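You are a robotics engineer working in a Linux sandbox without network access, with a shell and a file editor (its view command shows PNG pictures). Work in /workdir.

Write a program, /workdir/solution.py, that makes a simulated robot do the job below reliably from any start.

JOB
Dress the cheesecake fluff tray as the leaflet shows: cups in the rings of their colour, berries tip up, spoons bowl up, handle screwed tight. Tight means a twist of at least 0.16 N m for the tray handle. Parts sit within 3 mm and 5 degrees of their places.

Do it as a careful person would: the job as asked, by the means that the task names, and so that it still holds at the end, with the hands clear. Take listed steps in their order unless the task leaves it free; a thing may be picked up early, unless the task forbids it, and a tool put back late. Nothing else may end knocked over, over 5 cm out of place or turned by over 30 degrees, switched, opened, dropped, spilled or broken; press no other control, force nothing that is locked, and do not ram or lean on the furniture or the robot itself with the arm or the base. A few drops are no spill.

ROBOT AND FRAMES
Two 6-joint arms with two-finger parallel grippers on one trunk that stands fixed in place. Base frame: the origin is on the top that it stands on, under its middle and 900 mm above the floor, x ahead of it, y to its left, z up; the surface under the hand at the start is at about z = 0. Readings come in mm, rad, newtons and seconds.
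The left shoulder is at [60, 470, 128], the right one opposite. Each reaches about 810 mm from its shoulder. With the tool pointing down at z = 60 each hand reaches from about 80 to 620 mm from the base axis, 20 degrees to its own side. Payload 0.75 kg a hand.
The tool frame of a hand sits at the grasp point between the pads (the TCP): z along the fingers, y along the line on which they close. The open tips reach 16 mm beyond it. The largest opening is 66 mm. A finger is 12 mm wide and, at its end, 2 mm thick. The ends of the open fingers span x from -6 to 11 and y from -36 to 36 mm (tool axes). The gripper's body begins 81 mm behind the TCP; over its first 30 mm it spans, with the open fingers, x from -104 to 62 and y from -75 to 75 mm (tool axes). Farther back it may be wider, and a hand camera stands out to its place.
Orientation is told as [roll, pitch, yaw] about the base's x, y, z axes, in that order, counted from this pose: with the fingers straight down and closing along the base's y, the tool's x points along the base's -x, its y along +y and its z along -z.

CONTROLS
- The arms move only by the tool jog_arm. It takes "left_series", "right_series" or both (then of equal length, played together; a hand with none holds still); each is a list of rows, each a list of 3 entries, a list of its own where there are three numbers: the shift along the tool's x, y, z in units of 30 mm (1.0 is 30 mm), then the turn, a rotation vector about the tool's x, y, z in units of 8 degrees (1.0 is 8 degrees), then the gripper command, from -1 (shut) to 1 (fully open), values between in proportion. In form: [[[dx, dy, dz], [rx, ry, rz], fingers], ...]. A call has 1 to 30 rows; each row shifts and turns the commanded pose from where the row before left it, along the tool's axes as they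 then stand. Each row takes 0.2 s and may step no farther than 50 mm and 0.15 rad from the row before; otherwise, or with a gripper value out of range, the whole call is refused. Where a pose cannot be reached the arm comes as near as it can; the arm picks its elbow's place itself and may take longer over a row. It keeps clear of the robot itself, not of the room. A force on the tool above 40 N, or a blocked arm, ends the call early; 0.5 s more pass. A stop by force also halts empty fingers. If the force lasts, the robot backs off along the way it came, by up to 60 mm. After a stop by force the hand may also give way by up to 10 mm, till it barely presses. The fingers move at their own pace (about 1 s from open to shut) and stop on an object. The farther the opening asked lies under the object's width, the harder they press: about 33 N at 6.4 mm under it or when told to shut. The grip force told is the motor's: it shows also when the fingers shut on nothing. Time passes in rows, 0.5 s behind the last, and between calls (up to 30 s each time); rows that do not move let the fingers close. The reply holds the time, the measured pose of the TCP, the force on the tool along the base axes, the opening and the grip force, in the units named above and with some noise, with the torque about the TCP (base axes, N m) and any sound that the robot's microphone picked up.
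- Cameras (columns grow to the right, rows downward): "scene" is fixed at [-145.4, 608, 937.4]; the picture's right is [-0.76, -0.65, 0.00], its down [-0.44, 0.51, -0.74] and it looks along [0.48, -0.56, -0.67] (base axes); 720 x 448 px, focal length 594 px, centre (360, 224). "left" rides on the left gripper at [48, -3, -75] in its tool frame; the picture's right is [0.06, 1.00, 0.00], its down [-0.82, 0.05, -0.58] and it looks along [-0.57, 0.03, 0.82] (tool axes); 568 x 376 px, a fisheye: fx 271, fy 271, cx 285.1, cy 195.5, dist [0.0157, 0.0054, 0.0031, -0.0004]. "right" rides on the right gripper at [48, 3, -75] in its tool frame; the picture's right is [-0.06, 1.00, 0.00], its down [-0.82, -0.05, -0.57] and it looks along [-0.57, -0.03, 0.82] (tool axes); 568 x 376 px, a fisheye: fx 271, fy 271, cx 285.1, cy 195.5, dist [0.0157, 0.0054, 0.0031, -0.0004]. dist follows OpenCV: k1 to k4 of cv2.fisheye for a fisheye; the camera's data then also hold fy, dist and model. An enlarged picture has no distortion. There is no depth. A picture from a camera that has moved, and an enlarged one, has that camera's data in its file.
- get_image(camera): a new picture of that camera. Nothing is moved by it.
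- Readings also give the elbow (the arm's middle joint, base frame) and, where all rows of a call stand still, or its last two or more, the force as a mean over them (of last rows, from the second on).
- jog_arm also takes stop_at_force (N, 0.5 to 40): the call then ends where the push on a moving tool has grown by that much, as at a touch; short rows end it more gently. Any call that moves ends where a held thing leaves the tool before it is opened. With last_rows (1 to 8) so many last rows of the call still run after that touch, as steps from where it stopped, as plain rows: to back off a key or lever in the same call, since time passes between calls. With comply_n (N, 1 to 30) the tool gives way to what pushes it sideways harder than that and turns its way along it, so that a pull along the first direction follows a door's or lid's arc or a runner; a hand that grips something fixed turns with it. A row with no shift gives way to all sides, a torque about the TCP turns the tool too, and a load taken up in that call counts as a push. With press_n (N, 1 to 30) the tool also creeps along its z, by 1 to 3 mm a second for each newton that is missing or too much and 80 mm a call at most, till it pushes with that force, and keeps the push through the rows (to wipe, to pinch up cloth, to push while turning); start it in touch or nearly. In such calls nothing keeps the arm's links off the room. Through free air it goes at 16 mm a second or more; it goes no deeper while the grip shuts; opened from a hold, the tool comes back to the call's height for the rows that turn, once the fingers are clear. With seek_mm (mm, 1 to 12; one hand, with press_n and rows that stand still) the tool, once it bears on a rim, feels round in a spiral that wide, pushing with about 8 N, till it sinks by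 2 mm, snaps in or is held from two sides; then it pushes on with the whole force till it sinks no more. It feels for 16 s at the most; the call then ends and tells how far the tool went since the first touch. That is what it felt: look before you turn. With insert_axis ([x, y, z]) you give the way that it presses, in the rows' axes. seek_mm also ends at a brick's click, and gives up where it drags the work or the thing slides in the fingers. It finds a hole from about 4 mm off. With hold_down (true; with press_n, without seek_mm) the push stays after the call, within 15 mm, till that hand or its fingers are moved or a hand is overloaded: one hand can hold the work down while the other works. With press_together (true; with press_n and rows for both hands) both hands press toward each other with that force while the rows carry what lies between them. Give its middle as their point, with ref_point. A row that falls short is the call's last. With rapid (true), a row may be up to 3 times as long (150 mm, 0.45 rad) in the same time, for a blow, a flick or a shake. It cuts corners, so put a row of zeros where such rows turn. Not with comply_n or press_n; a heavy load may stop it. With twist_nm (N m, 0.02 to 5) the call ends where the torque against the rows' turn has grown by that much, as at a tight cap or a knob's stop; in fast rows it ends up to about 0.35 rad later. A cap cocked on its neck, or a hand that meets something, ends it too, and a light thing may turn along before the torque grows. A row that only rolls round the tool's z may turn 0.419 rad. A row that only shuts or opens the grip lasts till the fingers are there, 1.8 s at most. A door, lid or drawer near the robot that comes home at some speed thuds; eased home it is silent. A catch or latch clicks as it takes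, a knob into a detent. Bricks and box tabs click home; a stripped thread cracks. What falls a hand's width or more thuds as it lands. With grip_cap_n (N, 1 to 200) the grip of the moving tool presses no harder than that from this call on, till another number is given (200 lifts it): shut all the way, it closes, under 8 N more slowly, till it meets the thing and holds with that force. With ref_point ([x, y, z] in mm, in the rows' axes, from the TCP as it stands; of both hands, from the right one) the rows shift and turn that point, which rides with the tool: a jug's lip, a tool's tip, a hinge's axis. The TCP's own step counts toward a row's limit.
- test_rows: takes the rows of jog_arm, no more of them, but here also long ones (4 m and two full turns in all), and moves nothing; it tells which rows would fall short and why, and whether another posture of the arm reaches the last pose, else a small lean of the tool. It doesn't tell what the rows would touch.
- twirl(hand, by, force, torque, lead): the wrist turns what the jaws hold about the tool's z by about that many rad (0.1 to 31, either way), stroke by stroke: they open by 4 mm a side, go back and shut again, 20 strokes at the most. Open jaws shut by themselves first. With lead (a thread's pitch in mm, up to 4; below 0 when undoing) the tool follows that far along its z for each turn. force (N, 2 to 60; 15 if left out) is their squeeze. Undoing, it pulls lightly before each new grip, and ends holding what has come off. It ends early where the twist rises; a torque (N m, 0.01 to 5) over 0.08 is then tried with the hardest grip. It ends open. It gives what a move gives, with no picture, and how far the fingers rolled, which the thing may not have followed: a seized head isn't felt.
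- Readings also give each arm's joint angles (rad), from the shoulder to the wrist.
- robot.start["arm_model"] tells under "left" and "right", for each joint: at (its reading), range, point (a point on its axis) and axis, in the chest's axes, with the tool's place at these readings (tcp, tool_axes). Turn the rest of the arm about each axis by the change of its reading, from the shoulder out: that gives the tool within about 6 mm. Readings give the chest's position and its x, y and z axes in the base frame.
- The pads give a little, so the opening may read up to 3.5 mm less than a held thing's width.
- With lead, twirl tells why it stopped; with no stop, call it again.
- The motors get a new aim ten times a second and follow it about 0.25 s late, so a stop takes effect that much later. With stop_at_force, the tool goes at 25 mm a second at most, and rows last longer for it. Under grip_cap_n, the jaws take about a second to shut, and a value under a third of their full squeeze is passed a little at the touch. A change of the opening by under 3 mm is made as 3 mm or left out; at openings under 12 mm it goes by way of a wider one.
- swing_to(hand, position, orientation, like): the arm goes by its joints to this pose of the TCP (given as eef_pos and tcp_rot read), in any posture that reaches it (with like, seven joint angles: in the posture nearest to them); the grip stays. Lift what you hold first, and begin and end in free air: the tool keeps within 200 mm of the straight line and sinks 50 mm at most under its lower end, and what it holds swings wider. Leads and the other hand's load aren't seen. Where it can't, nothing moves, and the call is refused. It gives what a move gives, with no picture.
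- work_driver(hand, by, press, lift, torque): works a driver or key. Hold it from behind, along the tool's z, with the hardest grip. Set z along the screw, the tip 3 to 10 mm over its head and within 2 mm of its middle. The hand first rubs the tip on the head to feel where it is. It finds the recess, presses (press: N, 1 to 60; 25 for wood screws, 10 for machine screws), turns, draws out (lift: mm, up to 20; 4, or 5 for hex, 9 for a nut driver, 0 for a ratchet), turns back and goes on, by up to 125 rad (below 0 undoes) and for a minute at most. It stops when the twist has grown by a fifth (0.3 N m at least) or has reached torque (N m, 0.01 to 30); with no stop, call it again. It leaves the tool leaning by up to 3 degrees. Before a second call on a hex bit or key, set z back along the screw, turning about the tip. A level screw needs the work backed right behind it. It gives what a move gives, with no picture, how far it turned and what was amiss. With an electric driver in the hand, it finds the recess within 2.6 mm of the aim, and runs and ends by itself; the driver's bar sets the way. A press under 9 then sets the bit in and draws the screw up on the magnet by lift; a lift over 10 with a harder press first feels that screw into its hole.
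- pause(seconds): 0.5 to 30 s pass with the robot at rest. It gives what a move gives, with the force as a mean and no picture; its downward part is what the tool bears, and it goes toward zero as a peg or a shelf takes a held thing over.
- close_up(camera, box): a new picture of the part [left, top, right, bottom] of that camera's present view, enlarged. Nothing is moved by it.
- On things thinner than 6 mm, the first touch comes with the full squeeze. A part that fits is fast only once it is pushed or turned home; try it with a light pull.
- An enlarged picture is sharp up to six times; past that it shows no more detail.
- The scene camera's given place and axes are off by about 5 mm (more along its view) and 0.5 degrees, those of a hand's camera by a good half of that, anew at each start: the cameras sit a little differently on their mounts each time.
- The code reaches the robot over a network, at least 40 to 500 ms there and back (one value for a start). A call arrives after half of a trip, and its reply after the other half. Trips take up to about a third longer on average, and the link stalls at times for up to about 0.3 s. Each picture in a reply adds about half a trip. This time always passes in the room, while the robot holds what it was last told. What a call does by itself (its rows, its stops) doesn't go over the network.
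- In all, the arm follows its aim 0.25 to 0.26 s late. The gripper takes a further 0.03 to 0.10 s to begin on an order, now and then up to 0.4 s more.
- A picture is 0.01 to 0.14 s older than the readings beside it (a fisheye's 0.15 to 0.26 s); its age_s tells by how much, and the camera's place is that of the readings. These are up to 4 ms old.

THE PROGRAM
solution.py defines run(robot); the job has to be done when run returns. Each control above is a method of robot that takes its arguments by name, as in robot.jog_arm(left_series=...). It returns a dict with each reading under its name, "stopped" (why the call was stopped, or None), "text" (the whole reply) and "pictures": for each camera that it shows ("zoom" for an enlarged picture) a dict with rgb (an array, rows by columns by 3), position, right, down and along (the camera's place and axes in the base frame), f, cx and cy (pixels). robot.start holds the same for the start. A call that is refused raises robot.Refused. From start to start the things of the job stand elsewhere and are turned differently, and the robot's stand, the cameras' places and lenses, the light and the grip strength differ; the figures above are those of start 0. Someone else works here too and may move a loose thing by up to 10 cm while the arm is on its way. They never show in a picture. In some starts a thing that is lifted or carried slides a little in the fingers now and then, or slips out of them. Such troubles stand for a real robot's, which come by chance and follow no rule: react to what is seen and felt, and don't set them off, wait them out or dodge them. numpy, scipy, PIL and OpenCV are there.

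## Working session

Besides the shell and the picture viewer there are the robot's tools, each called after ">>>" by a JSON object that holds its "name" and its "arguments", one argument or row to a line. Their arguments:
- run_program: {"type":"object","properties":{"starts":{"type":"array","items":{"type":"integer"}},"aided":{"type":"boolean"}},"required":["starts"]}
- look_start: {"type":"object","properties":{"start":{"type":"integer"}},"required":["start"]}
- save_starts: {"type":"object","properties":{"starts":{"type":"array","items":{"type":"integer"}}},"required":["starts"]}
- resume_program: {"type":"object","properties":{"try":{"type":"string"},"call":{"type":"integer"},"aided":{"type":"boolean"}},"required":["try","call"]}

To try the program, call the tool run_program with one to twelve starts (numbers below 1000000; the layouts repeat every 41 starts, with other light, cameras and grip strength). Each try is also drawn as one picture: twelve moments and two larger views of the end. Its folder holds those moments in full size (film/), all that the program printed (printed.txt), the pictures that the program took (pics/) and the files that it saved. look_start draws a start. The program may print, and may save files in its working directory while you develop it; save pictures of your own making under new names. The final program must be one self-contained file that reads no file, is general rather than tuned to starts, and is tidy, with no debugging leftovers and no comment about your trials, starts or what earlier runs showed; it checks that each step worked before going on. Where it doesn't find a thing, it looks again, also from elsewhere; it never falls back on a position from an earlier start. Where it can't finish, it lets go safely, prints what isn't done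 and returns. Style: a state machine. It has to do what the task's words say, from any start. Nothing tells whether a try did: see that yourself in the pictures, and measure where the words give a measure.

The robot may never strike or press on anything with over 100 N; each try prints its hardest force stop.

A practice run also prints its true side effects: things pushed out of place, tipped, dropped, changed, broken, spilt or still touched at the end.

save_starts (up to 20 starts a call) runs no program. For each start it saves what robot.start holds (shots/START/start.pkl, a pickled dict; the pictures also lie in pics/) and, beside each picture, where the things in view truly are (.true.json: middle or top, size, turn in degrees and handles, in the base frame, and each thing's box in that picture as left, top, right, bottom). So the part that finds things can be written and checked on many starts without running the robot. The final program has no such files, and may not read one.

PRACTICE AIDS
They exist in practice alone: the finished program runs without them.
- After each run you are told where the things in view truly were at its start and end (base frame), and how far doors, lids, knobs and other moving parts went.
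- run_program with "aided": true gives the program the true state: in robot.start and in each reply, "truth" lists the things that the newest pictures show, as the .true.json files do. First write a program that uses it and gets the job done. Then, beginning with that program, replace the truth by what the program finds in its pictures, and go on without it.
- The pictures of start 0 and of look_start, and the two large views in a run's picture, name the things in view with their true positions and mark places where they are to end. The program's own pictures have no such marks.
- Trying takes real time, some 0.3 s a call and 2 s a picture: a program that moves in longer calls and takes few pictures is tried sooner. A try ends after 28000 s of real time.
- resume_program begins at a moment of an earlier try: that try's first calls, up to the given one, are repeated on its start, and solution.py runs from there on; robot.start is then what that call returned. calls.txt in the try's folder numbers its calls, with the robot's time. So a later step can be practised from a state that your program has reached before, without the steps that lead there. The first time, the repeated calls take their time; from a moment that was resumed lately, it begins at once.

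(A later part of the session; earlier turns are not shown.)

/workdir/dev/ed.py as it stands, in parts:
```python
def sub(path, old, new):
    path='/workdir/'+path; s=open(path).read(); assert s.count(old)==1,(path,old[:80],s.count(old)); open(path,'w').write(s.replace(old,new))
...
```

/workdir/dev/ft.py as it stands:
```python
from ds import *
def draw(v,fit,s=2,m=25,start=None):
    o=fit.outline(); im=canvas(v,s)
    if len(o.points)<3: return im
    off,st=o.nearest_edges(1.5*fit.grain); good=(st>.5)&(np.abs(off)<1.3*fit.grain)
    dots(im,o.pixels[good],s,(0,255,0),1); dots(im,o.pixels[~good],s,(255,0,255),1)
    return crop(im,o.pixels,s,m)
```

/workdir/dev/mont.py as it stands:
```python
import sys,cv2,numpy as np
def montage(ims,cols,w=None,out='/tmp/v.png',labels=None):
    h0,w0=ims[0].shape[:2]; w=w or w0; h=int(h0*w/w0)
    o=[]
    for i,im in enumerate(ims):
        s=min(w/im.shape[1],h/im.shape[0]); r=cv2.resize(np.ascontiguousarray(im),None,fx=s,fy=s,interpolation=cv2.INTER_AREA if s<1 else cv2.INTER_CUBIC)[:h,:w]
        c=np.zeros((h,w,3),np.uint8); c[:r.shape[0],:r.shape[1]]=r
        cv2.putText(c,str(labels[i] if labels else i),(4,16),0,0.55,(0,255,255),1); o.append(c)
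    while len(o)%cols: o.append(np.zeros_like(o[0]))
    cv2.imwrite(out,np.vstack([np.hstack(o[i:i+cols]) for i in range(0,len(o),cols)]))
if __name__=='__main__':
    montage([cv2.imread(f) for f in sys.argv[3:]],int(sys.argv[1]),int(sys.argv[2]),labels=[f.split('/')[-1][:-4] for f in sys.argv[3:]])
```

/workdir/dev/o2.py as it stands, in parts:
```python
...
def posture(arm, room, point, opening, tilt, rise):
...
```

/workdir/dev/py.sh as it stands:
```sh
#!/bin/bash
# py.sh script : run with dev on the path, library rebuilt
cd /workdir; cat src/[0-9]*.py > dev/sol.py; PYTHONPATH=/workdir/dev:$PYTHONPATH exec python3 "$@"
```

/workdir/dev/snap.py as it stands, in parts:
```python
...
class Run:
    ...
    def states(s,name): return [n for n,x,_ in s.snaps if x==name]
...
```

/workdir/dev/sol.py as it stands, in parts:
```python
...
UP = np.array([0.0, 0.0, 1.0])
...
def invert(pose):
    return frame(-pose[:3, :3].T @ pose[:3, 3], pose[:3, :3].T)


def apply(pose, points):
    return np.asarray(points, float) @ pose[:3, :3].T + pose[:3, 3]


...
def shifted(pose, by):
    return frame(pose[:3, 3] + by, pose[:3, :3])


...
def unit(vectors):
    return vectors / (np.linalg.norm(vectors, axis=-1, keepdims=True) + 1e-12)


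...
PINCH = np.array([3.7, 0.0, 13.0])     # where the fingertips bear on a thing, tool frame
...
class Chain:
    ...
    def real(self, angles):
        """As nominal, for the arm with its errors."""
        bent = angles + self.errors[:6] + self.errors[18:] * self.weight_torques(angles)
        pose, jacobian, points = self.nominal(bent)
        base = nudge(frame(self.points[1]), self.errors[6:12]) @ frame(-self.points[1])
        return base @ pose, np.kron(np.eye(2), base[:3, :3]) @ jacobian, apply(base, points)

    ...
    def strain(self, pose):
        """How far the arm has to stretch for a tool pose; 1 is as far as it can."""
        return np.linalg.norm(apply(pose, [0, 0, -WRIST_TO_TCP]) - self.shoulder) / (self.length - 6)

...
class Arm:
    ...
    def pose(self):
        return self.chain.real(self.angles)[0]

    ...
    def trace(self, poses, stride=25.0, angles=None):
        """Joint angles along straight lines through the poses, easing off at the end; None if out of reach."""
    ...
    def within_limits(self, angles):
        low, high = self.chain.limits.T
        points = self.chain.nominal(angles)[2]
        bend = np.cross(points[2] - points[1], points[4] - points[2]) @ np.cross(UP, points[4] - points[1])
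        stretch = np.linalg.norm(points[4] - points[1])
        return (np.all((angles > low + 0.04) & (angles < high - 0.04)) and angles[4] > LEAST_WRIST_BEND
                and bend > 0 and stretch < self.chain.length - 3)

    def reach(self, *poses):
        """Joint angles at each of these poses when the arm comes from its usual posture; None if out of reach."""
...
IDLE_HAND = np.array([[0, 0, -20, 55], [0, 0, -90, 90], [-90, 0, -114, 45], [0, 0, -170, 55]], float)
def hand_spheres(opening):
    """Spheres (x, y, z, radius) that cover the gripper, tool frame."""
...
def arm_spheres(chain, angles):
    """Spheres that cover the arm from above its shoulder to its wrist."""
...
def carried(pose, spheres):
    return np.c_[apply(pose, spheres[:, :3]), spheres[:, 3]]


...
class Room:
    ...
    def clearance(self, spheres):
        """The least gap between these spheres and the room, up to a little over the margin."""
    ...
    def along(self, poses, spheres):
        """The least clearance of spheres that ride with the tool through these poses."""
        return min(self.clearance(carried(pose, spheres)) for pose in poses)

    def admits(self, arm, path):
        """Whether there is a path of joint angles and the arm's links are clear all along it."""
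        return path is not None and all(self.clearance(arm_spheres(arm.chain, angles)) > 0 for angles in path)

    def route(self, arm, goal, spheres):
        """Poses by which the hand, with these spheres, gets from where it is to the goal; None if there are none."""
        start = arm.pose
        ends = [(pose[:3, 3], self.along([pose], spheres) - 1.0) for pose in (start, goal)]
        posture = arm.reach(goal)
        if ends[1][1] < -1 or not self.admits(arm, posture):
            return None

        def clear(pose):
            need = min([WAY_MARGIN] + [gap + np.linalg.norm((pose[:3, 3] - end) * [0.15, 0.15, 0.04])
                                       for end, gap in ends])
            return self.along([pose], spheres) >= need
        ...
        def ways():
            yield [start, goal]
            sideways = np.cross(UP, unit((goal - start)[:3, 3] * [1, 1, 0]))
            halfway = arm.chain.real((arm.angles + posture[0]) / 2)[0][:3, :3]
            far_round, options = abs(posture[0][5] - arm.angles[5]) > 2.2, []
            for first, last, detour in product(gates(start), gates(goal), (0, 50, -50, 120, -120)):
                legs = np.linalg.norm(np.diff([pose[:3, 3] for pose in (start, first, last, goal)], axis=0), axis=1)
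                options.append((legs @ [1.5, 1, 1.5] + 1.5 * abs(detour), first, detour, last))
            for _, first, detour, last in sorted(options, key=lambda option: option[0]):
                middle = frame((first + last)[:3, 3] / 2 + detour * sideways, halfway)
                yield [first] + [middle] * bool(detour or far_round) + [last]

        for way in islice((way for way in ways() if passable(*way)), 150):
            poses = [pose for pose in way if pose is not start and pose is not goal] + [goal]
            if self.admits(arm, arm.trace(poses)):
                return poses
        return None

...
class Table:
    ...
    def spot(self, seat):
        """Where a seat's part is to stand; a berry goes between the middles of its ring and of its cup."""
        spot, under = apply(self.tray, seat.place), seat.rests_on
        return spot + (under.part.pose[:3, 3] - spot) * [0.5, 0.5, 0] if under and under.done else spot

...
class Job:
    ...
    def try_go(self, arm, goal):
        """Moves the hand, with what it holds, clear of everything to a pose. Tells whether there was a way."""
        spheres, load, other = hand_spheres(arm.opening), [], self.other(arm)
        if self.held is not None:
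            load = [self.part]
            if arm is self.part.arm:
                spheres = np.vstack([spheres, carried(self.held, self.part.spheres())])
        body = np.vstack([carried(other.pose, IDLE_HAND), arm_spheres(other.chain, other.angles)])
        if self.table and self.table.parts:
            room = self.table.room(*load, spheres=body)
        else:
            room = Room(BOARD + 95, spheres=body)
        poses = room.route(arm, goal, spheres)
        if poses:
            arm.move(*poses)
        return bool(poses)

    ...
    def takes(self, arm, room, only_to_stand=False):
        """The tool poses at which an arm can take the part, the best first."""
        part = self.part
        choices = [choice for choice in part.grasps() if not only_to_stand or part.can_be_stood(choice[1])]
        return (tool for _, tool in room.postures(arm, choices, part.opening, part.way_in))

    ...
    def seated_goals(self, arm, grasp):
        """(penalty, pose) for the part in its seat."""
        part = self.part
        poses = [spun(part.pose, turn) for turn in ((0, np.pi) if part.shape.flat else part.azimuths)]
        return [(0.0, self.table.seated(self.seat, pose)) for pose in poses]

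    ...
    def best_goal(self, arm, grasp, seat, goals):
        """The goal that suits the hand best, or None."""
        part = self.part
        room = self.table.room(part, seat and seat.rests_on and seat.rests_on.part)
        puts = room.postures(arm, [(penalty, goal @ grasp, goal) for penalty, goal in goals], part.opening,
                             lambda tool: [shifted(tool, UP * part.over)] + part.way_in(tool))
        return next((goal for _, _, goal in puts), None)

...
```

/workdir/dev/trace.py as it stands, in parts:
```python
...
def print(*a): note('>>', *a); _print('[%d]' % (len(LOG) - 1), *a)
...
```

```bash
cd /workdir && cat src/30_arm.py; cat dev/trace.py
```

```text
# ---------------------------------------------------------------- the arms

PINCH = np.array([3.7, 0.0, 13.0])     # where the fingertips bear on a thing, tool frame
FULL_OPENING = 65.9
WRIST_TO_TCP = 200.0
LEAST_WRIST_BEND = 0.33                # a straighter wrist cannot follow its rows


class Chain:
    """An arm as its motors see it, and the errors by which the real arm differs from that."""

    # joint zeros, base shift and turn, camera shift and turn, bending under the hand's weight
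    EXPECTED = np.r_[0.02, 0.01, 0.015, 0.05, 0.04, 0.04, 15, 15, 8, 0.008, 0.008, 0.1,
                     2.5, 2.5, 2.5, 0.005, 0.005, 0.005, 1e-6, 0.002, 0.003, 0.006, 0.006, 1e-6]

    def __init__(self, start, side):
        model = start["arm_model"][side]
        self.driven = [i for i, axis in enumerate(model["axis"]) if np.any(axis)]
        chest = np.array(start[side + "_eef_pos"]) - model["tcp"]
        self.rest = np.array(model["at"])[self.driven]
        self.limits = np.array(model["range"])[self.driven]
        self.points = np.array(model["point"])[self.driven] + chest
        self.axes = unit(np.array(model["axis"])[self.driven])
        self.tool = frame(model["tcp"] + chest, orthonormal(model["tool_axes"]))
        self.mount = invert(read_pose(start, side)) @ camera_frame(start["pictures"][side])
        self.length = np.linalg.norm(np.diff(self.points[[1, 2, 4]], axis=0), axis=1).sum()
        self.errors = np.zeros(len(self.EXPECTED))

    def nominal(self, angles):
        """Tool pose, Jacobian and joint places for these joint angles."""
        pose, axes, points = np.eye(4), np.empty((6, 3)), np.empty((6, 3))
        for i in range(6):
            axes[i], points[i] = pose[:3, :3] @ self.axes[i], apply(pose, self.points[i])
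            turn = rot(self.axes[i] * (angles[i] - self.rest[i]))
            pose = pose @ frame(self.points[i] - turn @ self.points[i], turn)
        pose = pose @ self.tool
        return pose, np.vstack([np.cross(axes, pose[:3, 3] - points).T, axes.T]), points

    def weight_torques(self, angles):
        pose, jacobian, _ = self.nominal(angles)
        return -0.01 * (lever(-125 * pose[:3, 2]) @ jacobian)[2]

    def real(self, angles):
        """As nominal, for the arm with its errors."""
        bent = angles + self.errors[:6] + self.errors[18:] * self.weight_torques(angles)
        pose, jacobian, points = self.nominal(bent)
        base = nudge(frame(self.points[1]), self.errors[6:12]) @ frame(-self.points[1])
        return base @ pose, np.kron(np.eye(2), base[:3, :3]) @ jacobian, apply(base, points)

    @property
    def shoulder(self):
        return self.points[1] + self.errors[6:9]

    def strain(self, pose):
        """How far the arm has to stretch for a tool pose; 1 is as far as it can."""
        return np.linalg.norm(apply(pose, [0, 0, -WRIST_TO_TCP]) - self.shoulder) / (self.length - 6)

    def real_mount(self):
        return nudge(self.mount, self.errors[12:18])

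    def solve(self, target, angles, model):
        """The joint angles near these at which the model has the target pose, or None."""
        for _ in range(40):
            pose, jacobian, _ = model(angles)
            step = np.linalg.solve(jacobian, difference(target, pose))
            largest = np.abs(step).max()
            angles = angles + step * min(1.0, 0.25 / (largest + 1e-12))
            if largest < 2e-4:
                return angles
        return None

    def calibrate(self, sightings, fingers):
        """Fits the errors to camera poses seen at known joint angles and to the camera's pose on the tool.

        Gives how far each sighting lies from the fit, in its own standard deviations.
        """
        trust = np.ones(len(sightings))
        for _ in range(6):
            normal = np.diag(1 / self.EXPECTED ** 2)
            pull = -normal @ self.errors
            misfits = []
            for (angles, seen, information), share in zip(sightings, trust):
                tool, jacobian, _ = self.real(angles)
                camera = tool @ self.real_mount()
                joints = lever(camera[:3, 3] - tool[:3, 3]) @ jacobian
                effect = np.hstack([joints, lever(camera[:3, 3] - self.shoulder), np.kron(np.eye(2), tool[:3, :3]),
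                                    joints * self.weight_torques(angles)])
                misfit = difference(seen, camera)
                misfits.append(np.sqrt(misfit @ information @ misfit / 6))
                normal = normal + share * effect.T @ information @ effect
                pull = pull + share * effect.T @ information @ misfit
            if fingers is not None:
                normal[12:18, 12:18] += fingers[1]
                pull[12:18] += fingers[1] @ difference(fingers[0], self.real_mount())
            self.errors = self.errors + np.linalg.solve(normal, pull)
            misfits = np.array(misfits)
            trust = 1 / (1 + (misfits / max(3.0, 2 * np.median(misfits))) ** 2)
        return misfits


def read_pose(reply, side):
    rotation = Rotation.from_euler("xyz", reply[side + "_tcp_rot"]).as_matrix() @ HAND_DOWN
    return frame(reply[side + "_eef_pos"], rotation)


class Friction:
    """How far each joint trails its command, learnt from the moves made.

    The state holds, six values each: the offset of the commanded pose, the dead bands, their
    growth with the load, the sag under the load, and a part that drifts as the joints turn.
    """

    OFFSET = np.r_[4.0, 4.0, 4.0, 0.01, 0.01, 0.01]

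    def __init__(self, chain):
        self.chain, self.origin = chain, chain.tool[:3, 3]
        self.state = np.r_[np.zeros(6), 0.0027, 0.005, 0.009, 0.003, 0.004, 0.003, 0, 0.003, 0, 0, 0, 0,
                           0, -0.005, -0.003, 0, 0, 0, np.zeros(6)]
        self.doubt = np.diag(np.r_[self.OFFSET, 0.3 * self.state[6:12], 0, 0.001, 0, 0, 0, 0,
                                   0, 0.003, 0.002, 0.003, 0.003, 0, np.full(6, 0.002)] ** 2)

    def _terms(self, angles, side):
        pose, jacobian, _ = self.chain.nominal(angles)
        load = self.chain.weight_torques(angles)
        return np.hstack([np.linalg.solve(jacobian, lever(pose[:3, 3] - self.origin)), np.diag(side),
                          np.diag(side * np.abs(load)), np.diag(load), np.eye(6)])

    def lag(self, angles, side):
        return self._terms(angles, side) @ self.state

    def side(self, angles, lag):
        """Where in its dead band each joint lies, from -1 to 1."""
        middle = self.lag(angles, np.zeros(6))
        return np.clip((lag - middle) / (self.lag(angles, np.ones(6)) - middle), -1, 1)

    def forget_offset(self, origin):
        self.origin = origin
        self.state[:6] = self.doubt[:6] = self.doubt[:, :6] = 0
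        self.doubt[:6, :6] = np.diag(self.OFFSET ** 2)

    def learn(self, angles, lag, side, travel):
        keep = np.r_[np.ones(24), np.full(6, np.exp(-0.02 - 3 * np.abs(travel).max()))]
        self.state *= keep
        self.doubt = self.doubt * np.outer(keep, keep) + np.diag(1 - keep ** 2) * 0.003 ** 2
        for row, seen, way, far in zip(self._terms(angles, side), lag, side, travel):
            if abs(way) > 0.99 and abs(far) > 0.0015:
                surprise = seen - row @ self.state
                noise = 0.0025 ** 2 + 0.15 * surprise ** 2
                gain = self.doubt @ row / (row @ self.doubt @ row + noise)
                self.state += gain * surprise
                self.doubt -= np.outer(gain, row @ self.doubt)
        self.state[6:18] = np.maximum(self.state[6:18], np.r_[np.full(6, 0.001), np.zeros(6)])


class Arm:
    """Moves one hand to real poses and takes its pictures."""

    def __init__(self, robot, side):
        self.robot, self.side = robot, side
        self.chain = Chain(robot.start, side)
        self.friction = Friction(self.chain)
        self.lens = View(robot.start["pictures"][side], np.eye(4))
        self.sign = 1 if side == "left" else -1
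        self.grip = 1.0
        self.cast = np.zeros(3)     # the colour cast that is taken out of its camera's pictures
        self.angles = self.chain.rest
        self.read(robot.start)
        self.command = self.angles.copy()

    def read(self, reply):
        self.reply = reply
        rough = np.array(reply[self.side + "_joint angles"])[self.chain.driven]
        self._locate(read_pose(reply, self.side), rough)
        self.opening = reply[self.side + "_width"]

    def _locate(self, pose, rough):
        exact = self.chain.solve(pose, rough, self.chain.nominal)
        self.angles = exact if exact is not None and np.abs(exact - rough).max() < 0.05 else rough

    @property
    def pose(self):
        return self.chain.real(self.angles)[0]

    def _view(self, take):
        """The view that a call gives; a grainy picture is averaged with one or two more."""
        pictures = [take()]
        pictures += [take() for level in (2.0, 2.6) if grain(pictures[0]["rgb"]) > level]
        self._locate(camera_frame(pictures[-1]) @ invert(self.chain.mount), self.angles)
        view = View(pictures[-1], None)
        view.rgb = np.float32(np.mean([one["rgb"] for one in pictures], 0) * np.exp(self.cast.max() - self.cast))
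        view.angles, view.opening = self.angles, self.opening
        return self.posed(view)

    def posed(self, view):
        """A view of this arm's with the poses of its hand and camera as the arm's model now has them."""
        view.hand = self.chain.real(view.angles)[0]
        view.pose = view.hand @ self.chain.real_mount()
        return view

    def look(self):
        return self._view(lambda: self.robot.get_image(camera=self.side)["pictures"][self.side])

    def look_at(self, points, margin=12):
        """An enlarged picture of what lies round these points."""
        self.lens.pose = self.pose @ self.chain.real_mount()
        pixels = self.lens.project(np.atleast_2d(points))
        half = np.clip(np.ptp(pixels, axis=0).max() / 2 + margin, 45, self.lens.size.min() / 2 - 1)
        middle = np.clip((pixels.min(0) + pixels.max(0)) / 2, half, self.lens.size - half)
        box = [int(v) for v in np.r_[middle - half, middle + half]]
        return self._view(lambda: self.robot.close_up(camera=self.side, box=box)["pictures"]["zoom"])

    def trace(self, poses, stride=25.0, angles=None):
        """Joint angles along straight lines through the poses, easing off at the end; None if out of reach."""
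        angles = self.angles if angles is None else angles
        here, path = self.chain.real(angles)[0], []
        for goal in poses:
            change = difference(goal, here)
            length = max(np.linalg.norm(change[:3]), 250 * np.linalg.norm(change[3:]), 1e-6)
            marks = list(np.linspace(0, 1, int(np.ceil(length / stride)) + 1)[1:])
            if goal is poses[-1] and length / len(marks) > 6:
                marks.insert(-1, 1 - 0.3 / len(marks))
            for mark in marks:
                angles = self.chain.solve(nudge(here, change * mark), angles, self.chain.real)
                if angles is None or not self.within_limits(angles):
                    return None
                path.append(angles)
            here = goal
        return path

    def within_limits(self, angles):
        low, high = self.chain.limits.T
        points = self.chain.nominal(angles)[2]
        bend = np.cross(points[2] - points[1], points[4] - points[2]) @ np.cross(UP, points[4] - points[1])
        stretch = np.linalg.norm(points[4] - points[1])
        return (np.all((angles > low + 0.04) & (angles < high - 0.04)) and angles[4] > LEAST_WRIST_BEND
                and bend > 0 and stretch < self.chain.length - 3)

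    def reach(self, *poses):
        """Joint angles at each of these poses when the arm comes from its usual posture; None if out of reach."""
        if any(self.chain.strain(pose) > 0.99 for pose in poses):
            return None
        angles, postures = self.chain.rest.copy(), []
        angles[0] = bearing(apply(poses[0], [0, 0, -WRIST_TO_TCP]) - self.chain.shoulder)
        angles[5] = 0.0
        for pose in poses:
            path = self.trace([pose], 70.0, angles)
            if path is None:
                return None
            angles = path[-1]
            postures.append(angles)
        return postures

    def _rows(self, commands):
        """Rows for jog_arm, and the joint command that each ends at."""
        rows, ends, last = [], [], self.command
        for command in commands:
            here = self.chain.nominal(last)[0]
            change = difference(self.chain.nominal(command)[0], here)
            parts = int(max(np.linalg.norm(change[:3]) / 45, np.linalg.norm(change[3:]) / 0.135)) + 1
            for part in range(1, parts + 1):
                ends.append(last + (command - last) * part / parts)
                there = self.chain.nominal(ends[-1])[0]
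                step = invert(here) @ there
                rows.append([(step[:3, 3] / 30).tolist(), (np.degrees(rotvec(step[:3, :3])) / 8).tolist(), self.grip])
                here = there
            last = command
        return rows, ends

    def _jog(self, rows, **options):
        self.read(self.robot.jog_arm(**{self.side + "_series": rows}, **options))
        if self.reply["stopped"] or "out of reach" in self.reply["text"]:
            self.command = self.angles.copy()
            self.friction.forget_offset(self.pose[:3, 3])
            raise Trouble("the %s arm was %s" % (self.side, self.reply["stopped"] or "short of its aim"))

    def move(self, *poses, stride=25.0, free=True):
        """Moves through the poses with each joint's lag added; free tells that nothing is touched on the way."""
        path = self.trace(poses, stride)
        if path is None:
            raise Trouble("the %s arm cannot reach a pose it needs" % self.side)
        previous = turned = self.angles
        side = self.friction.side(previous, self.command - previous)
        commands = []
        for angles in path:
            step = angles - previous
            turned = np.where(step * side < 0, previous, turned)
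            side = np.clip(side + step / 0.0006, -1, 1)
            commands.append(angles + self.friction.lag(angles, side))
            previous = angles
        rows, ends = self._rows(commands + commands[-1:])
        for first in range(0, len(rows), 30):
            self._jog(rows[first:first + 30])
            self.command = ends[min(first + 30, len(rows)) - 1]
        if free:
            self.friction.learn(self.angles, self.command - self.angles, side, previous - turned)

    def miss(self, target, point=PINCH):
        """How far a point of the tool frame lies from where the target pose would put it."""
        return apply(self.pose, point) - apply(target, point)

    def aimed(self, target, point=PINCH):
        """The pose that puts a point of the tool frame where the target does, and leaves a slight lean as it is."""
        turn = difference(self.pose, target)[3:]
        rotation = rot(turn * min(1.0, 0.012 / (np.linalg.norm(turn) + 1e-9))) @ target[:3, :3]
        return frame(apply(target, point) - rotation @ point, rotation)

    def settle(self, target, point=PINCH, within=(0.7, 0.7, 1.5), tries=6, free=True):
        """Corrects in small steps till the point of the tool frame is where the target pose puts it."""
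        for attempt in range(tries):
            if np.linalg.norm(self.miss(target, point) / within) < 1 + 0.12 * attempt:
                break
            self.move(self.aimed(target, point), free=free)

    def set_opening(self, opening, force=200):
        self.grip = float(np.clip(2 * opening / FULL_OPENING - 1, -1, 1))
        self._jog([[[0, 0, 0], [0, 0, 0], self.grip]] * 3, grip_cap_n=force)

    def twist(self):
        """The torque that resists a clockwise turn of the hand about its fingers."""
        return float(-np.array(self.reply[self.side + "_wrist_torque"]) @ self.pose[:3, 2])




# ---- development only: tracing
import pickle as _pickle, traceback as _tb, time as _time, io as _io
np.set_printoptions(precision=1, suppress=True, linewidth=220)
LOG = []; NOTES = []; SNAPS = []; T0 = _time.time()
def _store(rgb):
    rgb = np.ascontiguousarray(rgb, np.uint8)
    with open('rgb.bin', 'ab') as f: at = f.tell(); f.write(rgb.tobytes())
    return at, rgb.shape
class Tap:
    def __init__(s, robot): s.robot = robot; s.Refused = robot.Refused; s.start = s.strip('start', {}, robot.start, _time.time())
    def strip(s, name, k, r, t):
        r = dict(r)
        if name not in ('get_image', 'close_up', 'start'): r['pictures'] = {}
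        slim = dict(r, pictures={c: dict(p, rgb=_store(p['rgb'])) for c, p in r['pictures'].items()})
        LOG.append(dict(name=name, args=k, reply=slim, t0=t - T0, t1=_time.time() - T0, cpu=_time.process_time())); r = dict(r); r.pop('truth', None); return r
    def __getattr__(s, name):
        def call(**k): t = _time.time(); return s.strip(name, k, getattr(s.robot, name)(**k), t)
        return call
def note(*a):
    NOTES.append((len(LOG) - 1, ' '.join(str(np.round(x, 2)) if isinstance(x, (float, np.floating)) else str(x) for x in a)))
    with open('notes.txt', 'a') as f: f.write('%d %s\n' % NOTES[-1])
_print = print
def print(*a): note('>>', *a); _print('[%d]' % (len(LOG) - 1), *a)
def truth_near(name, p):
    for e in reversed(LOG):
        if e['name'] in ('get_image', 'close_up'):
            T = [t for t in e['reply'].get('truth') or [] if t['name'].endswith(name)]
            t = min(T, key=lambda t: np.linalg.norm(t['centre'] - p)) if T else None
            return t if t and np.linalg.norm(t['centre'] - p) < 25 else None
FITS = []; _init = Fit.__init__
def _fit(s, view, parts, pose, doubt, others=()):
    _init(s, view, parts, pose, doubt, others)
    if STATE[0] not in ('survey', 'search'):
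        o = s.outline(); FITS.append(dict(n=view.n, state=STATE[0], pixels=o.pixels, score=s.score))
        if STATE[0] != 'roll': note('   fit', len(parts), '%.2f/%.2f' % (s.score, s.shown), difference(s.pose, pose) * [1, 1, 1, 57, 57, 57])
Fit.__init__ = _fit; STATE = ['']
_view = Arm._view
def _v(s, picture):
    v = _view(s, picture); v.n = len(LOG) - 1
    p = list(LOG[-1]['reply']['pictures'].values())[0]; at, shape = p['rgb']
    with open('rgb.bin', 'r+b') as f: f.seek(at); f.write(np.clip(v.rgb + .5, 0, 255).astype(np.uint8).tobytes())
    LOG[-1]['view'] = dict(pose=v.pose, hand=v.hand, opening=v.opening, state=STATE[0], side=s.side, angles=v.angles); return v
Arm._view = _v
class _Snap(_pickle.Pickler):
    def persistent_id(s, o):
        if isinstance(o, Tap): return ('robot',)
        if isinstance(o, View): return ('view', getattr(o, 'n', None))
        if isinstance(o, (Shape, type)):
            for k, v in globals().items():
                if v is o and not k.startswith('_'): return ('global', k)
        if isinstance(o, dict) and 'pictures' in o: return ('reply', {k: v for k, v in o.items() if k != 'pictures'})
    def reducer_override(s, o):
        if type(o).__module__ == __name__ and not isinstance(o, type): return object.__new__, (type(o),), o.__dict__
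        return NotImplemented
def _snap(job, name):
    f = _io.BytesIO(); _Snap(f).dump(job); SNAPS.append((len(LOG) - 1, name, f.getvalue()))
def _wrap(name):
    f = getattr(Job, name)
    def g(job):
        STATE[0] = name; p = job.part; _snap(job, name); t = _time.process_time()
        note(name, p.name if p and name == 'approach' else '', p.pose[:3, 3] if p and name in ('approach', 'search') else '', '@%d' % (_time.time() - T0) if name in ('approach', 'finish', 'screw') else '')
        r = f(job); p = job.part; dt = _time.process_time() - t
        if dt > 4: note('   cpu', dt)
        if name == 'survey': note('   tray', job.table.tray[:3, 3], [s.flavour for s in job.table.seats[:6]], ' '.join('%s%s(%d,%d%s)' % (q.name[:2], (q.flavour or '')[:1].upper(), *q.pose[:2, 3], ',%d/%.1f' % (np.degrees(bearing(q.pose[:3, 0])), np.degrees(q.pose[1, 2])) if q.stand else '') for q in job.table.parts))
        if name in ('grip',): note('   width', p.arm.opening, p.arm.reply[p.arm.side + '_grip_force'], 'tilt', np.degrees(np.arccos(-p.arm.pose[2, 2])))
        if name == 'touch_down' and job.held is not None: d = difference(p.arm.pose @ job.held, job.goal); note('   miss', d * [1, 1, 1, 57, 57, 57], p.arm.reply[p.arm.side + '_contact_force'])
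        if name == 'swing_back': note('   ends', job.cone.ends[0], job.cone.ends[1] - job.cone.ends[0], p.arm.side, 'miss', p.arm.miss(job.cone(0)[0]))
        if name == 'stroke': note('   stroke', job.strokes, job.tight, 'miss', p.arm.miss(job.cone(1)[0]), TW); TW.clear()
        if name == 'make_room': note('   errands', [(e.name, e.middle.round()) for e in job.errands])
        if name == 'approach' and r.__name__ == 'grip' and (p.tipped or not job.seat): t = p.pose @ job.grasp; g = job.goal @ job.grasp; note('   plan', p.arm.side, 'tilt %d az %d -> tilt %d az %d' % tuple(np.degrees(x) for q in (t, g) for x in (np.arctan2(q[:3, 2] @ facing(q), -q[2, 2]), bearing(facing(q)))), job.goal[:3, 3], 'lean %d' % np.degrees(lean(job.goal)), job.seat)
        if name in ('check', 'search', 'approach'):
            t = truth_near(p.name, p.middle); note('   believed', p.middle, 'true', t and (t['centre'], t['yaw'], t['tilt']))
        return r
    g.__name__ = name; setattr(Job, name, g)
for _n in 'survey glance approach grip carry lower touch_down release check screw search recover finish inspect set_aside let_go locate_tray make_room swing_back stroke view_berries'.split():
    if hasattr(Job, _n): _wrap(_n)
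_judge = Job.judge
def _j(job, seat, views, closely):
    p = seat.part; st = STATE[0]; STATE[0] = 'search' if st == 'inspect' else st; _observe = observe; got = []
    def ob(*a, **k): got.append(_observe(*a, **k)); return got[-1]
    globals()['observe'] = ob
    try: r = _judge(job, seat, views, closely)
    finally: globals()['observe'] = _observe; STATE[0] = st
    pose, score, _ = got[0]; t = truth_near(p.name, p.middle); m = UP * p.shape.height / 2
    note('   judge', p.name[:2], job.table.spot(seat)[:2].round(), '%.2f' % score, apply(pose, m) - job.table.spot(seat) - m, '%.1f' % np.degrees(lean(pose)), 'true', t and (*t['centre'], t['tilt']))
    return r
Job.judge = _j
_roll = Job.roll_call
def _r(job, views, *a):
    st = STATE[0]; STATE[0] = 'roll'; _observe = observe; got = []
    def ob(*a, **k): got.append((a[1][0][1][:3, 3], _observe(*a, **k))); return got[-1][1]
    globals()['observe'] = ob
    try: r = _roll(job, views, *a)
    finally: globals()['observe'] = _observe; STATE[0] = st
    note('   roll', ' '.join('%.2f/%.1f' % g[1:] for p, g in got if g[2] > 0.5)); return r
Job.roll_call = _r
_examine = Job.examine
def _e(job, pose):
    r = _examine(job, pose); m = UP * job.part.shape.height / 2
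    note('   examine', apply(pose, m), '%.0f' % np.degrees(lean(pose)), '->', r and (job.part.lost, job.part.middle, round(np.degrees(lean(job.part.pose))), round(np.degrees(bearing(job.part.pose[:3, 2]))))); return r
Job.examine = _e
_any = Table.find_anywhere
def _a(table, *a):
    r = _any(table, *a); note('   candidates', ' '.join('%.2f(%d,%d,%d|%d)' % (s, *p[:3, 3], np.degrees(lean(p))) for s, p in r[:4])); return r
Table.find_anywhere = _a
_lie = lie_of_berry
def lie_of_berry(views, point, others):
    DEBUG[:] = [0, 0, 0, 0]; r = _lie(views, point, others)
    if STATE[0] != 'inspect' or DEBUG[0] < 0.85: note('   lie', apply(r, UP * 13), '%d@%d r%.2f c%.2f n%d d%.2f' % (np.degrees(lean(r)), np.degrees(bearing(r[:3, 2])), *DEBUG))
    return r
_sd = seed_density
def seed_density(view, point):
    r = _sd(view, point); note('   seeds', r, 'slant %d' % np.degrees(np.arccos(unit(view.eye - point)[2])), 'scale %.1f' % view.scale(point)); return r
_twist = Arm.twist
def _tw(arm): r = _twist(arm); TW.append(round(r, 2)); return r
Arm.twist = _tw; TW = []
DROPS = {}
_carry = Job.carry
def carry(job):
    p = job.part; k = DROPS.get(p.name)
    if k is not None and job.seat:
        DROPS[p.name] = k - 1
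        if k == 0:
            arm = p.arm; room = Room(BOARD, job.table.posts(p)); sp = np.vstack([hand_spheres(arm.opening), carried(job.held, p.spheres())])
            way = [arm.pose] + (room.route(arm, shifted(job.goal, UP * p.over) @ invert(job.held), sp) or [])
            steps = [(i, q) for i, (a, b) in enumerate(zip(way, way[1:])) for q in between(a, b, 10)]
            i, q = steps[int(RNG.uniform(0.05, 1) * len(steps))]
            arm.move(*way[1:i + 1], q); arm.set_opening(min(65, arm.opening + 9), 200); arm.set_opening(0, 200)
            raise Trouble('TEST drop at %s' % (arm.pose @ job.held)[:3, 3])
    return _carry(job)
Job.carry = carry
def epilogue(job, tap):
    pass
def prologue(job, tap):
    pass
def run(robot):
    tap = Tap(robot); job = Job(tap)
    global RNG; RNG = np.random.default_rng(int(np.asarray(robot.start['pictures']['scene']['rgb'], int).sum()))
    try: prologue(job, tap); job.run(); epilogue(job, tap)
    except BaseException: print(_tb.format_exc()[-1500:])
    _pickle.dump((LOG, FITS, SNAPS), open('log.pkl', 'wb'))
    W = {}
    for e in LOG: W.setdefault(e['name'], []).append(e['t1'] - e['t0'])
    print('wall %d cpu %d' % (_time.time() - T0, _time.process_time()), {k: (len(v), round(sum(v))) for k, v in W.items()})
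```

```bash
cd /workdir && cat > dev/y1.py <<'E'
from snap import *
for name,n in (('026_start13',249),('026_start21',None)):
    R=Run(name)
    if n is None:
        n=R.states('set_aside')[0]
    job=R.job(n,'carry',0)
    part,arm=job.part,job.part.arm
    spheres=np.vstack([hand_spheres(arm.opening),carried(job.held,part.spheres())])
    other=job.other(arm)
    body=np.vstack([carried(other.pose,IDLE_HAND),arm_spheres(other.chain,other.angles)])
    room=job.table.room(part,spheres=body)
    goal=shifted(job.goal,UP*part.over)@invert(job.held)
    print(name,n,'start',arm.pose[:3,3],'goal',goal[:3,3],'gaps',room.along([arm.pose],spheres),room.along([goal],spheres),'reach',arm.reach(goal),room.admits(arm,arm.reach(goal)))
    print('strain',arm.chain.strain(arm.pose),arm.chain.strain(goal), 'angles',arm.angles, arm.within_limits(arm.angles), 'arm gap', room.clearance(arm_spheres(arm.chain,arm.angles)))
    print('foot',(arm.pose@job.held)[:3,3])
    for rise in (0,12,25,40,55,70,90):
        inward=unit((arm.chain.shoulder-arm.pose[:3,3])*[1,1,0])
        print(rise,[(round(room.along([shifted(arm.pose,rise*UP+b*inward)],spheres),1),round(arm.chain.strain(shifted(arm.pose,rise*UP+b*inward)),3),arm.trace([shifted(arm.pose,rise*UP+b*inward)]) is not None) for b in (0,30,70,-40)])
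    print(room.route(arm,goal,spheres))
E
bash dev/py.sh dev/y1.py
```

```text
026_start13 249 start [ 430.1 -324.2  181. ] goal [374.6 126.5 201.8] gaps 12.586914360243554 13.0 reach [array([ 1. ,  0.8,  0.6,  0.5,  1. , -0.7])] True
strain 0.7084527893049221 0.9864541174046859 angles [ 0.   0.1  1.8  0.8  1.4 -1.9] True arm gap 13.0
foot [ 429.2 -319.7  107.7]
0 [(12.6, np.float64(0.708), True), (13.0, np.float64(0.667), True), (13.0, np.float64(0.615), True), (13.0, np.float64(0.765), True)]
12 [(13.0, np.float64(0.718), True), (13.0, np.float64(0.677), True), (13.0, np.float64(0.626), True), (13.0, np.float64(0.773), True)]
25 [(13.0, np.float64(0.728), True), (13.0, np.float64(0.688), True), (13.0, np.float64(0.638), True), (13.0, np.float64(0.783), True)]
40 [(13.0, np.float64(0.741), True), (13.0, np.float64(0.702), True), (13.0, np.float64(0.652), True), (13.0, np.float64(0.795), True)]
55 [(13.0, np.float64(0.754), True), (13.0, np.float64(0.716), True), (13.0, np.float64(0.667), True), (13.0, np.float64(0.807), True)]
70 [(13.0, np.float64(0.768), True), (13.0, np.float64(0.73), True), (13.0, np.float64(0.683), True), (13.0, np.float64(0.82), True)]
90 [(13.0, np.float64(0.787), True), (13.0, np.float64(0.751), True), (13.0, np.float64(0.704), True), (13.0, np.float64(0.839), True)]
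None
026_start21 261 start [ 435.  -320.3  181.2] goal [376.5 126.5 202.9] gaps 11.717568650648303 13.0 reach None False
strain 0.708080994953104 0.992152449430177 angles [ 0.   0.1  1.8  0.8  1.3 -1.8] True arm gap 13.0
foot [ 434.6 -315.5  106.9]
0 [(11.7, np.float64(0.708), True), (13.0, np.float64(0.667), True), (13.0, np.float64(0.614), True), (13.0, np.float64(0.765), True)]
12 [(13.0, np.float64(0.717), True), (13.0, np.float64(0.677), True), (13.0, np.float64(0.625), True), (13.0, np.float64(0.773), True)]
25 [(13.0, np.float64(0.728), True), (13.0, np.float64(0.688), True), (13.0, np.float64(0.637), True), (13.0, np.float64(0.783), True)]
40 [(13.0, np.float64(0.741), True), (13.0, np.float64(0.701), True), (13.0, np.float64(0.651), True), (13.0, np.float64(0.795), True)]
55 [(13.0, np.float64(0.754), True), (13.0, np.float64(0.715), True), (13.0, np.float64(0.667), True), (13.0, np.float64(0.807), True)]
70 [(13.0, np.float64(0.768), True), (13.0, np.float64(0.73), True), (13.0, np.float64(0.682), True), (13.0, np.float64(0.82), True)]
90 [(13.0, np.float64(0.787), True), (13.0, np.float64(0.75), True), (13.0, np.float64(0.704), True), (13.0, np.float64(0.838), True)]
None
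```

```bash
cd /workdir && python3 - <<'E'
import sys; sys.path.insert(0,'dev')
from ed import *
sub('src/50_room.py','''    def route(self, arm, goal, spheres):
        """Poses by which the hand, with these spheres, gets from where it is to the goal; None if there are none."""
        start = arm.pose
''','''    def route(self, arm, angles, goal, spheres):
        """Poses by which the hand, with these spheres, gets from these joint angles to the goal; None if none do."""
        start = arm.chain.real(angles)[0]
''')
sub('src/50_room.py','''            halfway = arm.chain.real((arm.angles + posture[0]) / 2)[0][:3, :3]
            far_round, options = abs(posture[0][5] - arm.angles[5]) > 2.2, []''','''            halfway = arm.chain.real((angles + posture[0]) / 2)[0][:3, :3]
            far_round, options = abs(posture[0][5] - angles[5]) > 2.2, []''')
sub('src/50_room.py','''self.admits(arm, arm.trace(poses)):''','''self.admits(arm, arm.trace(poses, angles=angles)):''')
sub('src/70_job.py','room.route(arm, goal, spheres)','room.route(arm, arm.angles, goal, spheres)')
sub('dev/trace.py','room.route(arm, shifted','room.route(arm, arm.angles, shifted')
E
grep -n "route(" dev/*.py | grep -v sol.py | cut -c1-150
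cat > dev/y1.py <<'E'
from snap import *
import time
for name,n in (('026_start13',243),('026_start21',None),('026_start16',None)):
    R=Run(name)
    n=[x for x in R.states('approach') if R.job(x,'approach').part.name=='spoon'][0]
    job=R.job(n,'approach',0)
    part,arm=job.part,job.part.arm
    print(name,n,job.table.spot(job.seat), arm.chain.length, arm.chain.shoulder)
    room=job.table.room(part)
    for tool in job.takes(arm,room,True):
        grasp=invert(part.pose)@tool
        tilt=np.degrees(np.arccos(-tool[2,2]))
        goal=job.best_goal(arm,grasp,job.seat,job.seated_goals(arm,grasp))
        if goal is None: print('  tilt %d rise %.0f none'%(tilt,apply(grasp,PINCH)[2])); continue
        spheres=np.vstack([hand_spheres(1.5),carried(invert(grasp),part.spheres())])
        put=shifted(goal,UP*part.over)@grasp
        t=time.process_time(); r=room.route(arm,arm.reach(shifted(tool,UP*part.lift))[0],put,spheres); dt=time.process_time()-t
        print('  tilt %d rise %.0f strain %.3f gap %.1f wrist %.2f'%(tilt,apply(grasp,PINCH)[2],arm.chain.strain(put),room.along([goal@grasp],hand_spheres(30)),arm.reach(put)[0][4]), r and len(r), '%.1fs'%dt)
E
bash dev/py.sh dev/y1.py
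```

```text
dev/o1.py:15:    r = room.route(arm, goal, sp)
dev/o2.py:15:    r = room.route(arm, goal, sp)
dev/replay0.py:22:def route(*a):
dev/s009.py:674:    def route(self, arm, goal, spheres):
dev/s009.py:746:    r = room.route(arm, goal, sp)
dev/trace.py:127:            way = [arm.pose] + (room.route(arm, arm.angles, shifted(job.goal, UP * p.over) @ invert(job.held), sp) or [])
dev/x1.py:12:    r = room.route(arm, goal, sp)
dev/x3.py:12:    r = room.route(arm, goal, sp)
dev/x3b.py:12:    r = room.route(arm, goal, sp)
dev/x6.py:16:    for p in room.route(R, shifted(put, UP*25), np.vstack([load, hand_spheres(29)])): print('route', apply(p, pt))
dev/x7.py:16:    for p in room.route(R, shifted(put, UP*25), np.vstack([load, hand_spheres(29)])): print('route', apply(p, pt))
dev/y1.py:19:    print(room.route(arm,goal,spheres))
026_start13 243 [374.7 129.8  82.5] 605.8640816260389 [  60.  -470.1  126.7]
  tilt 46 rise 63 strain 0.987 gap 7.3 wrist 1.04 None 0.7s
  tilt 51 rise 63 strain 0.962 gap 6.4 wrist 0.89 3 0.4s
  tilt 41 rise 63 none
  tilt 55 rise 63 strain 0.944 gap 5.8 wrist 0.80 3 0.5s
  tilt 46 rise 70 none
  tilt 35 rise 63 none
  tilt 51 rise 70 strain 0.967 gap 12.2 wrist 0.91 3 0.4s
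  tilt 29 rise 63 none
  tilt 41 rise 70 none
  tilt 55 rise 70 strain 0.948 gap 11.9 wrist 0.81 3 0.4s
  tilt 35 rise 70 none
  tilt 29 rise 70 none
  tilt 32 rise 63 none
  tilt 32 rise 70 none
026_start21 253 [376.4 130.1  82.5] 605.8978260206089 [  59.8 -470.5  127.7]
  tilt 46 rise 63 strain 0.989 gap 7.1 wrist 1.10 None 0.5s
  tilt 51 rise 63 strain 0.965 gap 6.2 wrist 0.94 3 0.3s
  tilt 41 rise 63 none
  tilt 55 rise 63 strain 0.947 gap 5.5 wrist 0.85 3 0.4s
  tilt 46 rise 70 none
  tilt 35 rise 63 none
  tilt 51 rise 70 strain 0.970 gap 11.9 wrist 0.97 3 0.4s
  tilt 29 rise 63 none
  tilt 41 rise 70 none
  tilt 55 rise 70 strain 0.951 gap 11.6 wrist 0.87 3 0.3s
  tilt 35 rise 70 none
  tilt 29 rise 70 none
  tilt 32 rise 63 none
  tilt 32 rise 70 none
026_start16 213 [377.2 132.   82.5] 605.9395760583816 [  59.8 -471.6  126.4]
  tilt 46 rise 63 none
  tilt 51 rise 63 strain 0.971 gap 4.8 wrist 0.97 3 0.4s
  tilt 41 rise 63 none
  tilt 55 rise 63 strain 0.952 gap 4.0 wrist 0.87 3 0.3s
  tilt 46 rise 70 none
  tilt 35 rise 63 none
  tilt 51 rise 70 strain 0.975 gap 10.2 wrist 0.99 3 0.4s
  tilt 29 rise 63 none
  tilt 41 rise 70 none
  tilt 55 rise 70 strain 0.957 gap 9.9 wrist 0.89 3 0.3s
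  tilt 35 rise 70 none
  tilt 29 rise 70 none
  tilt 32 rise 63 none
  tilt 32 rise 70 none
```

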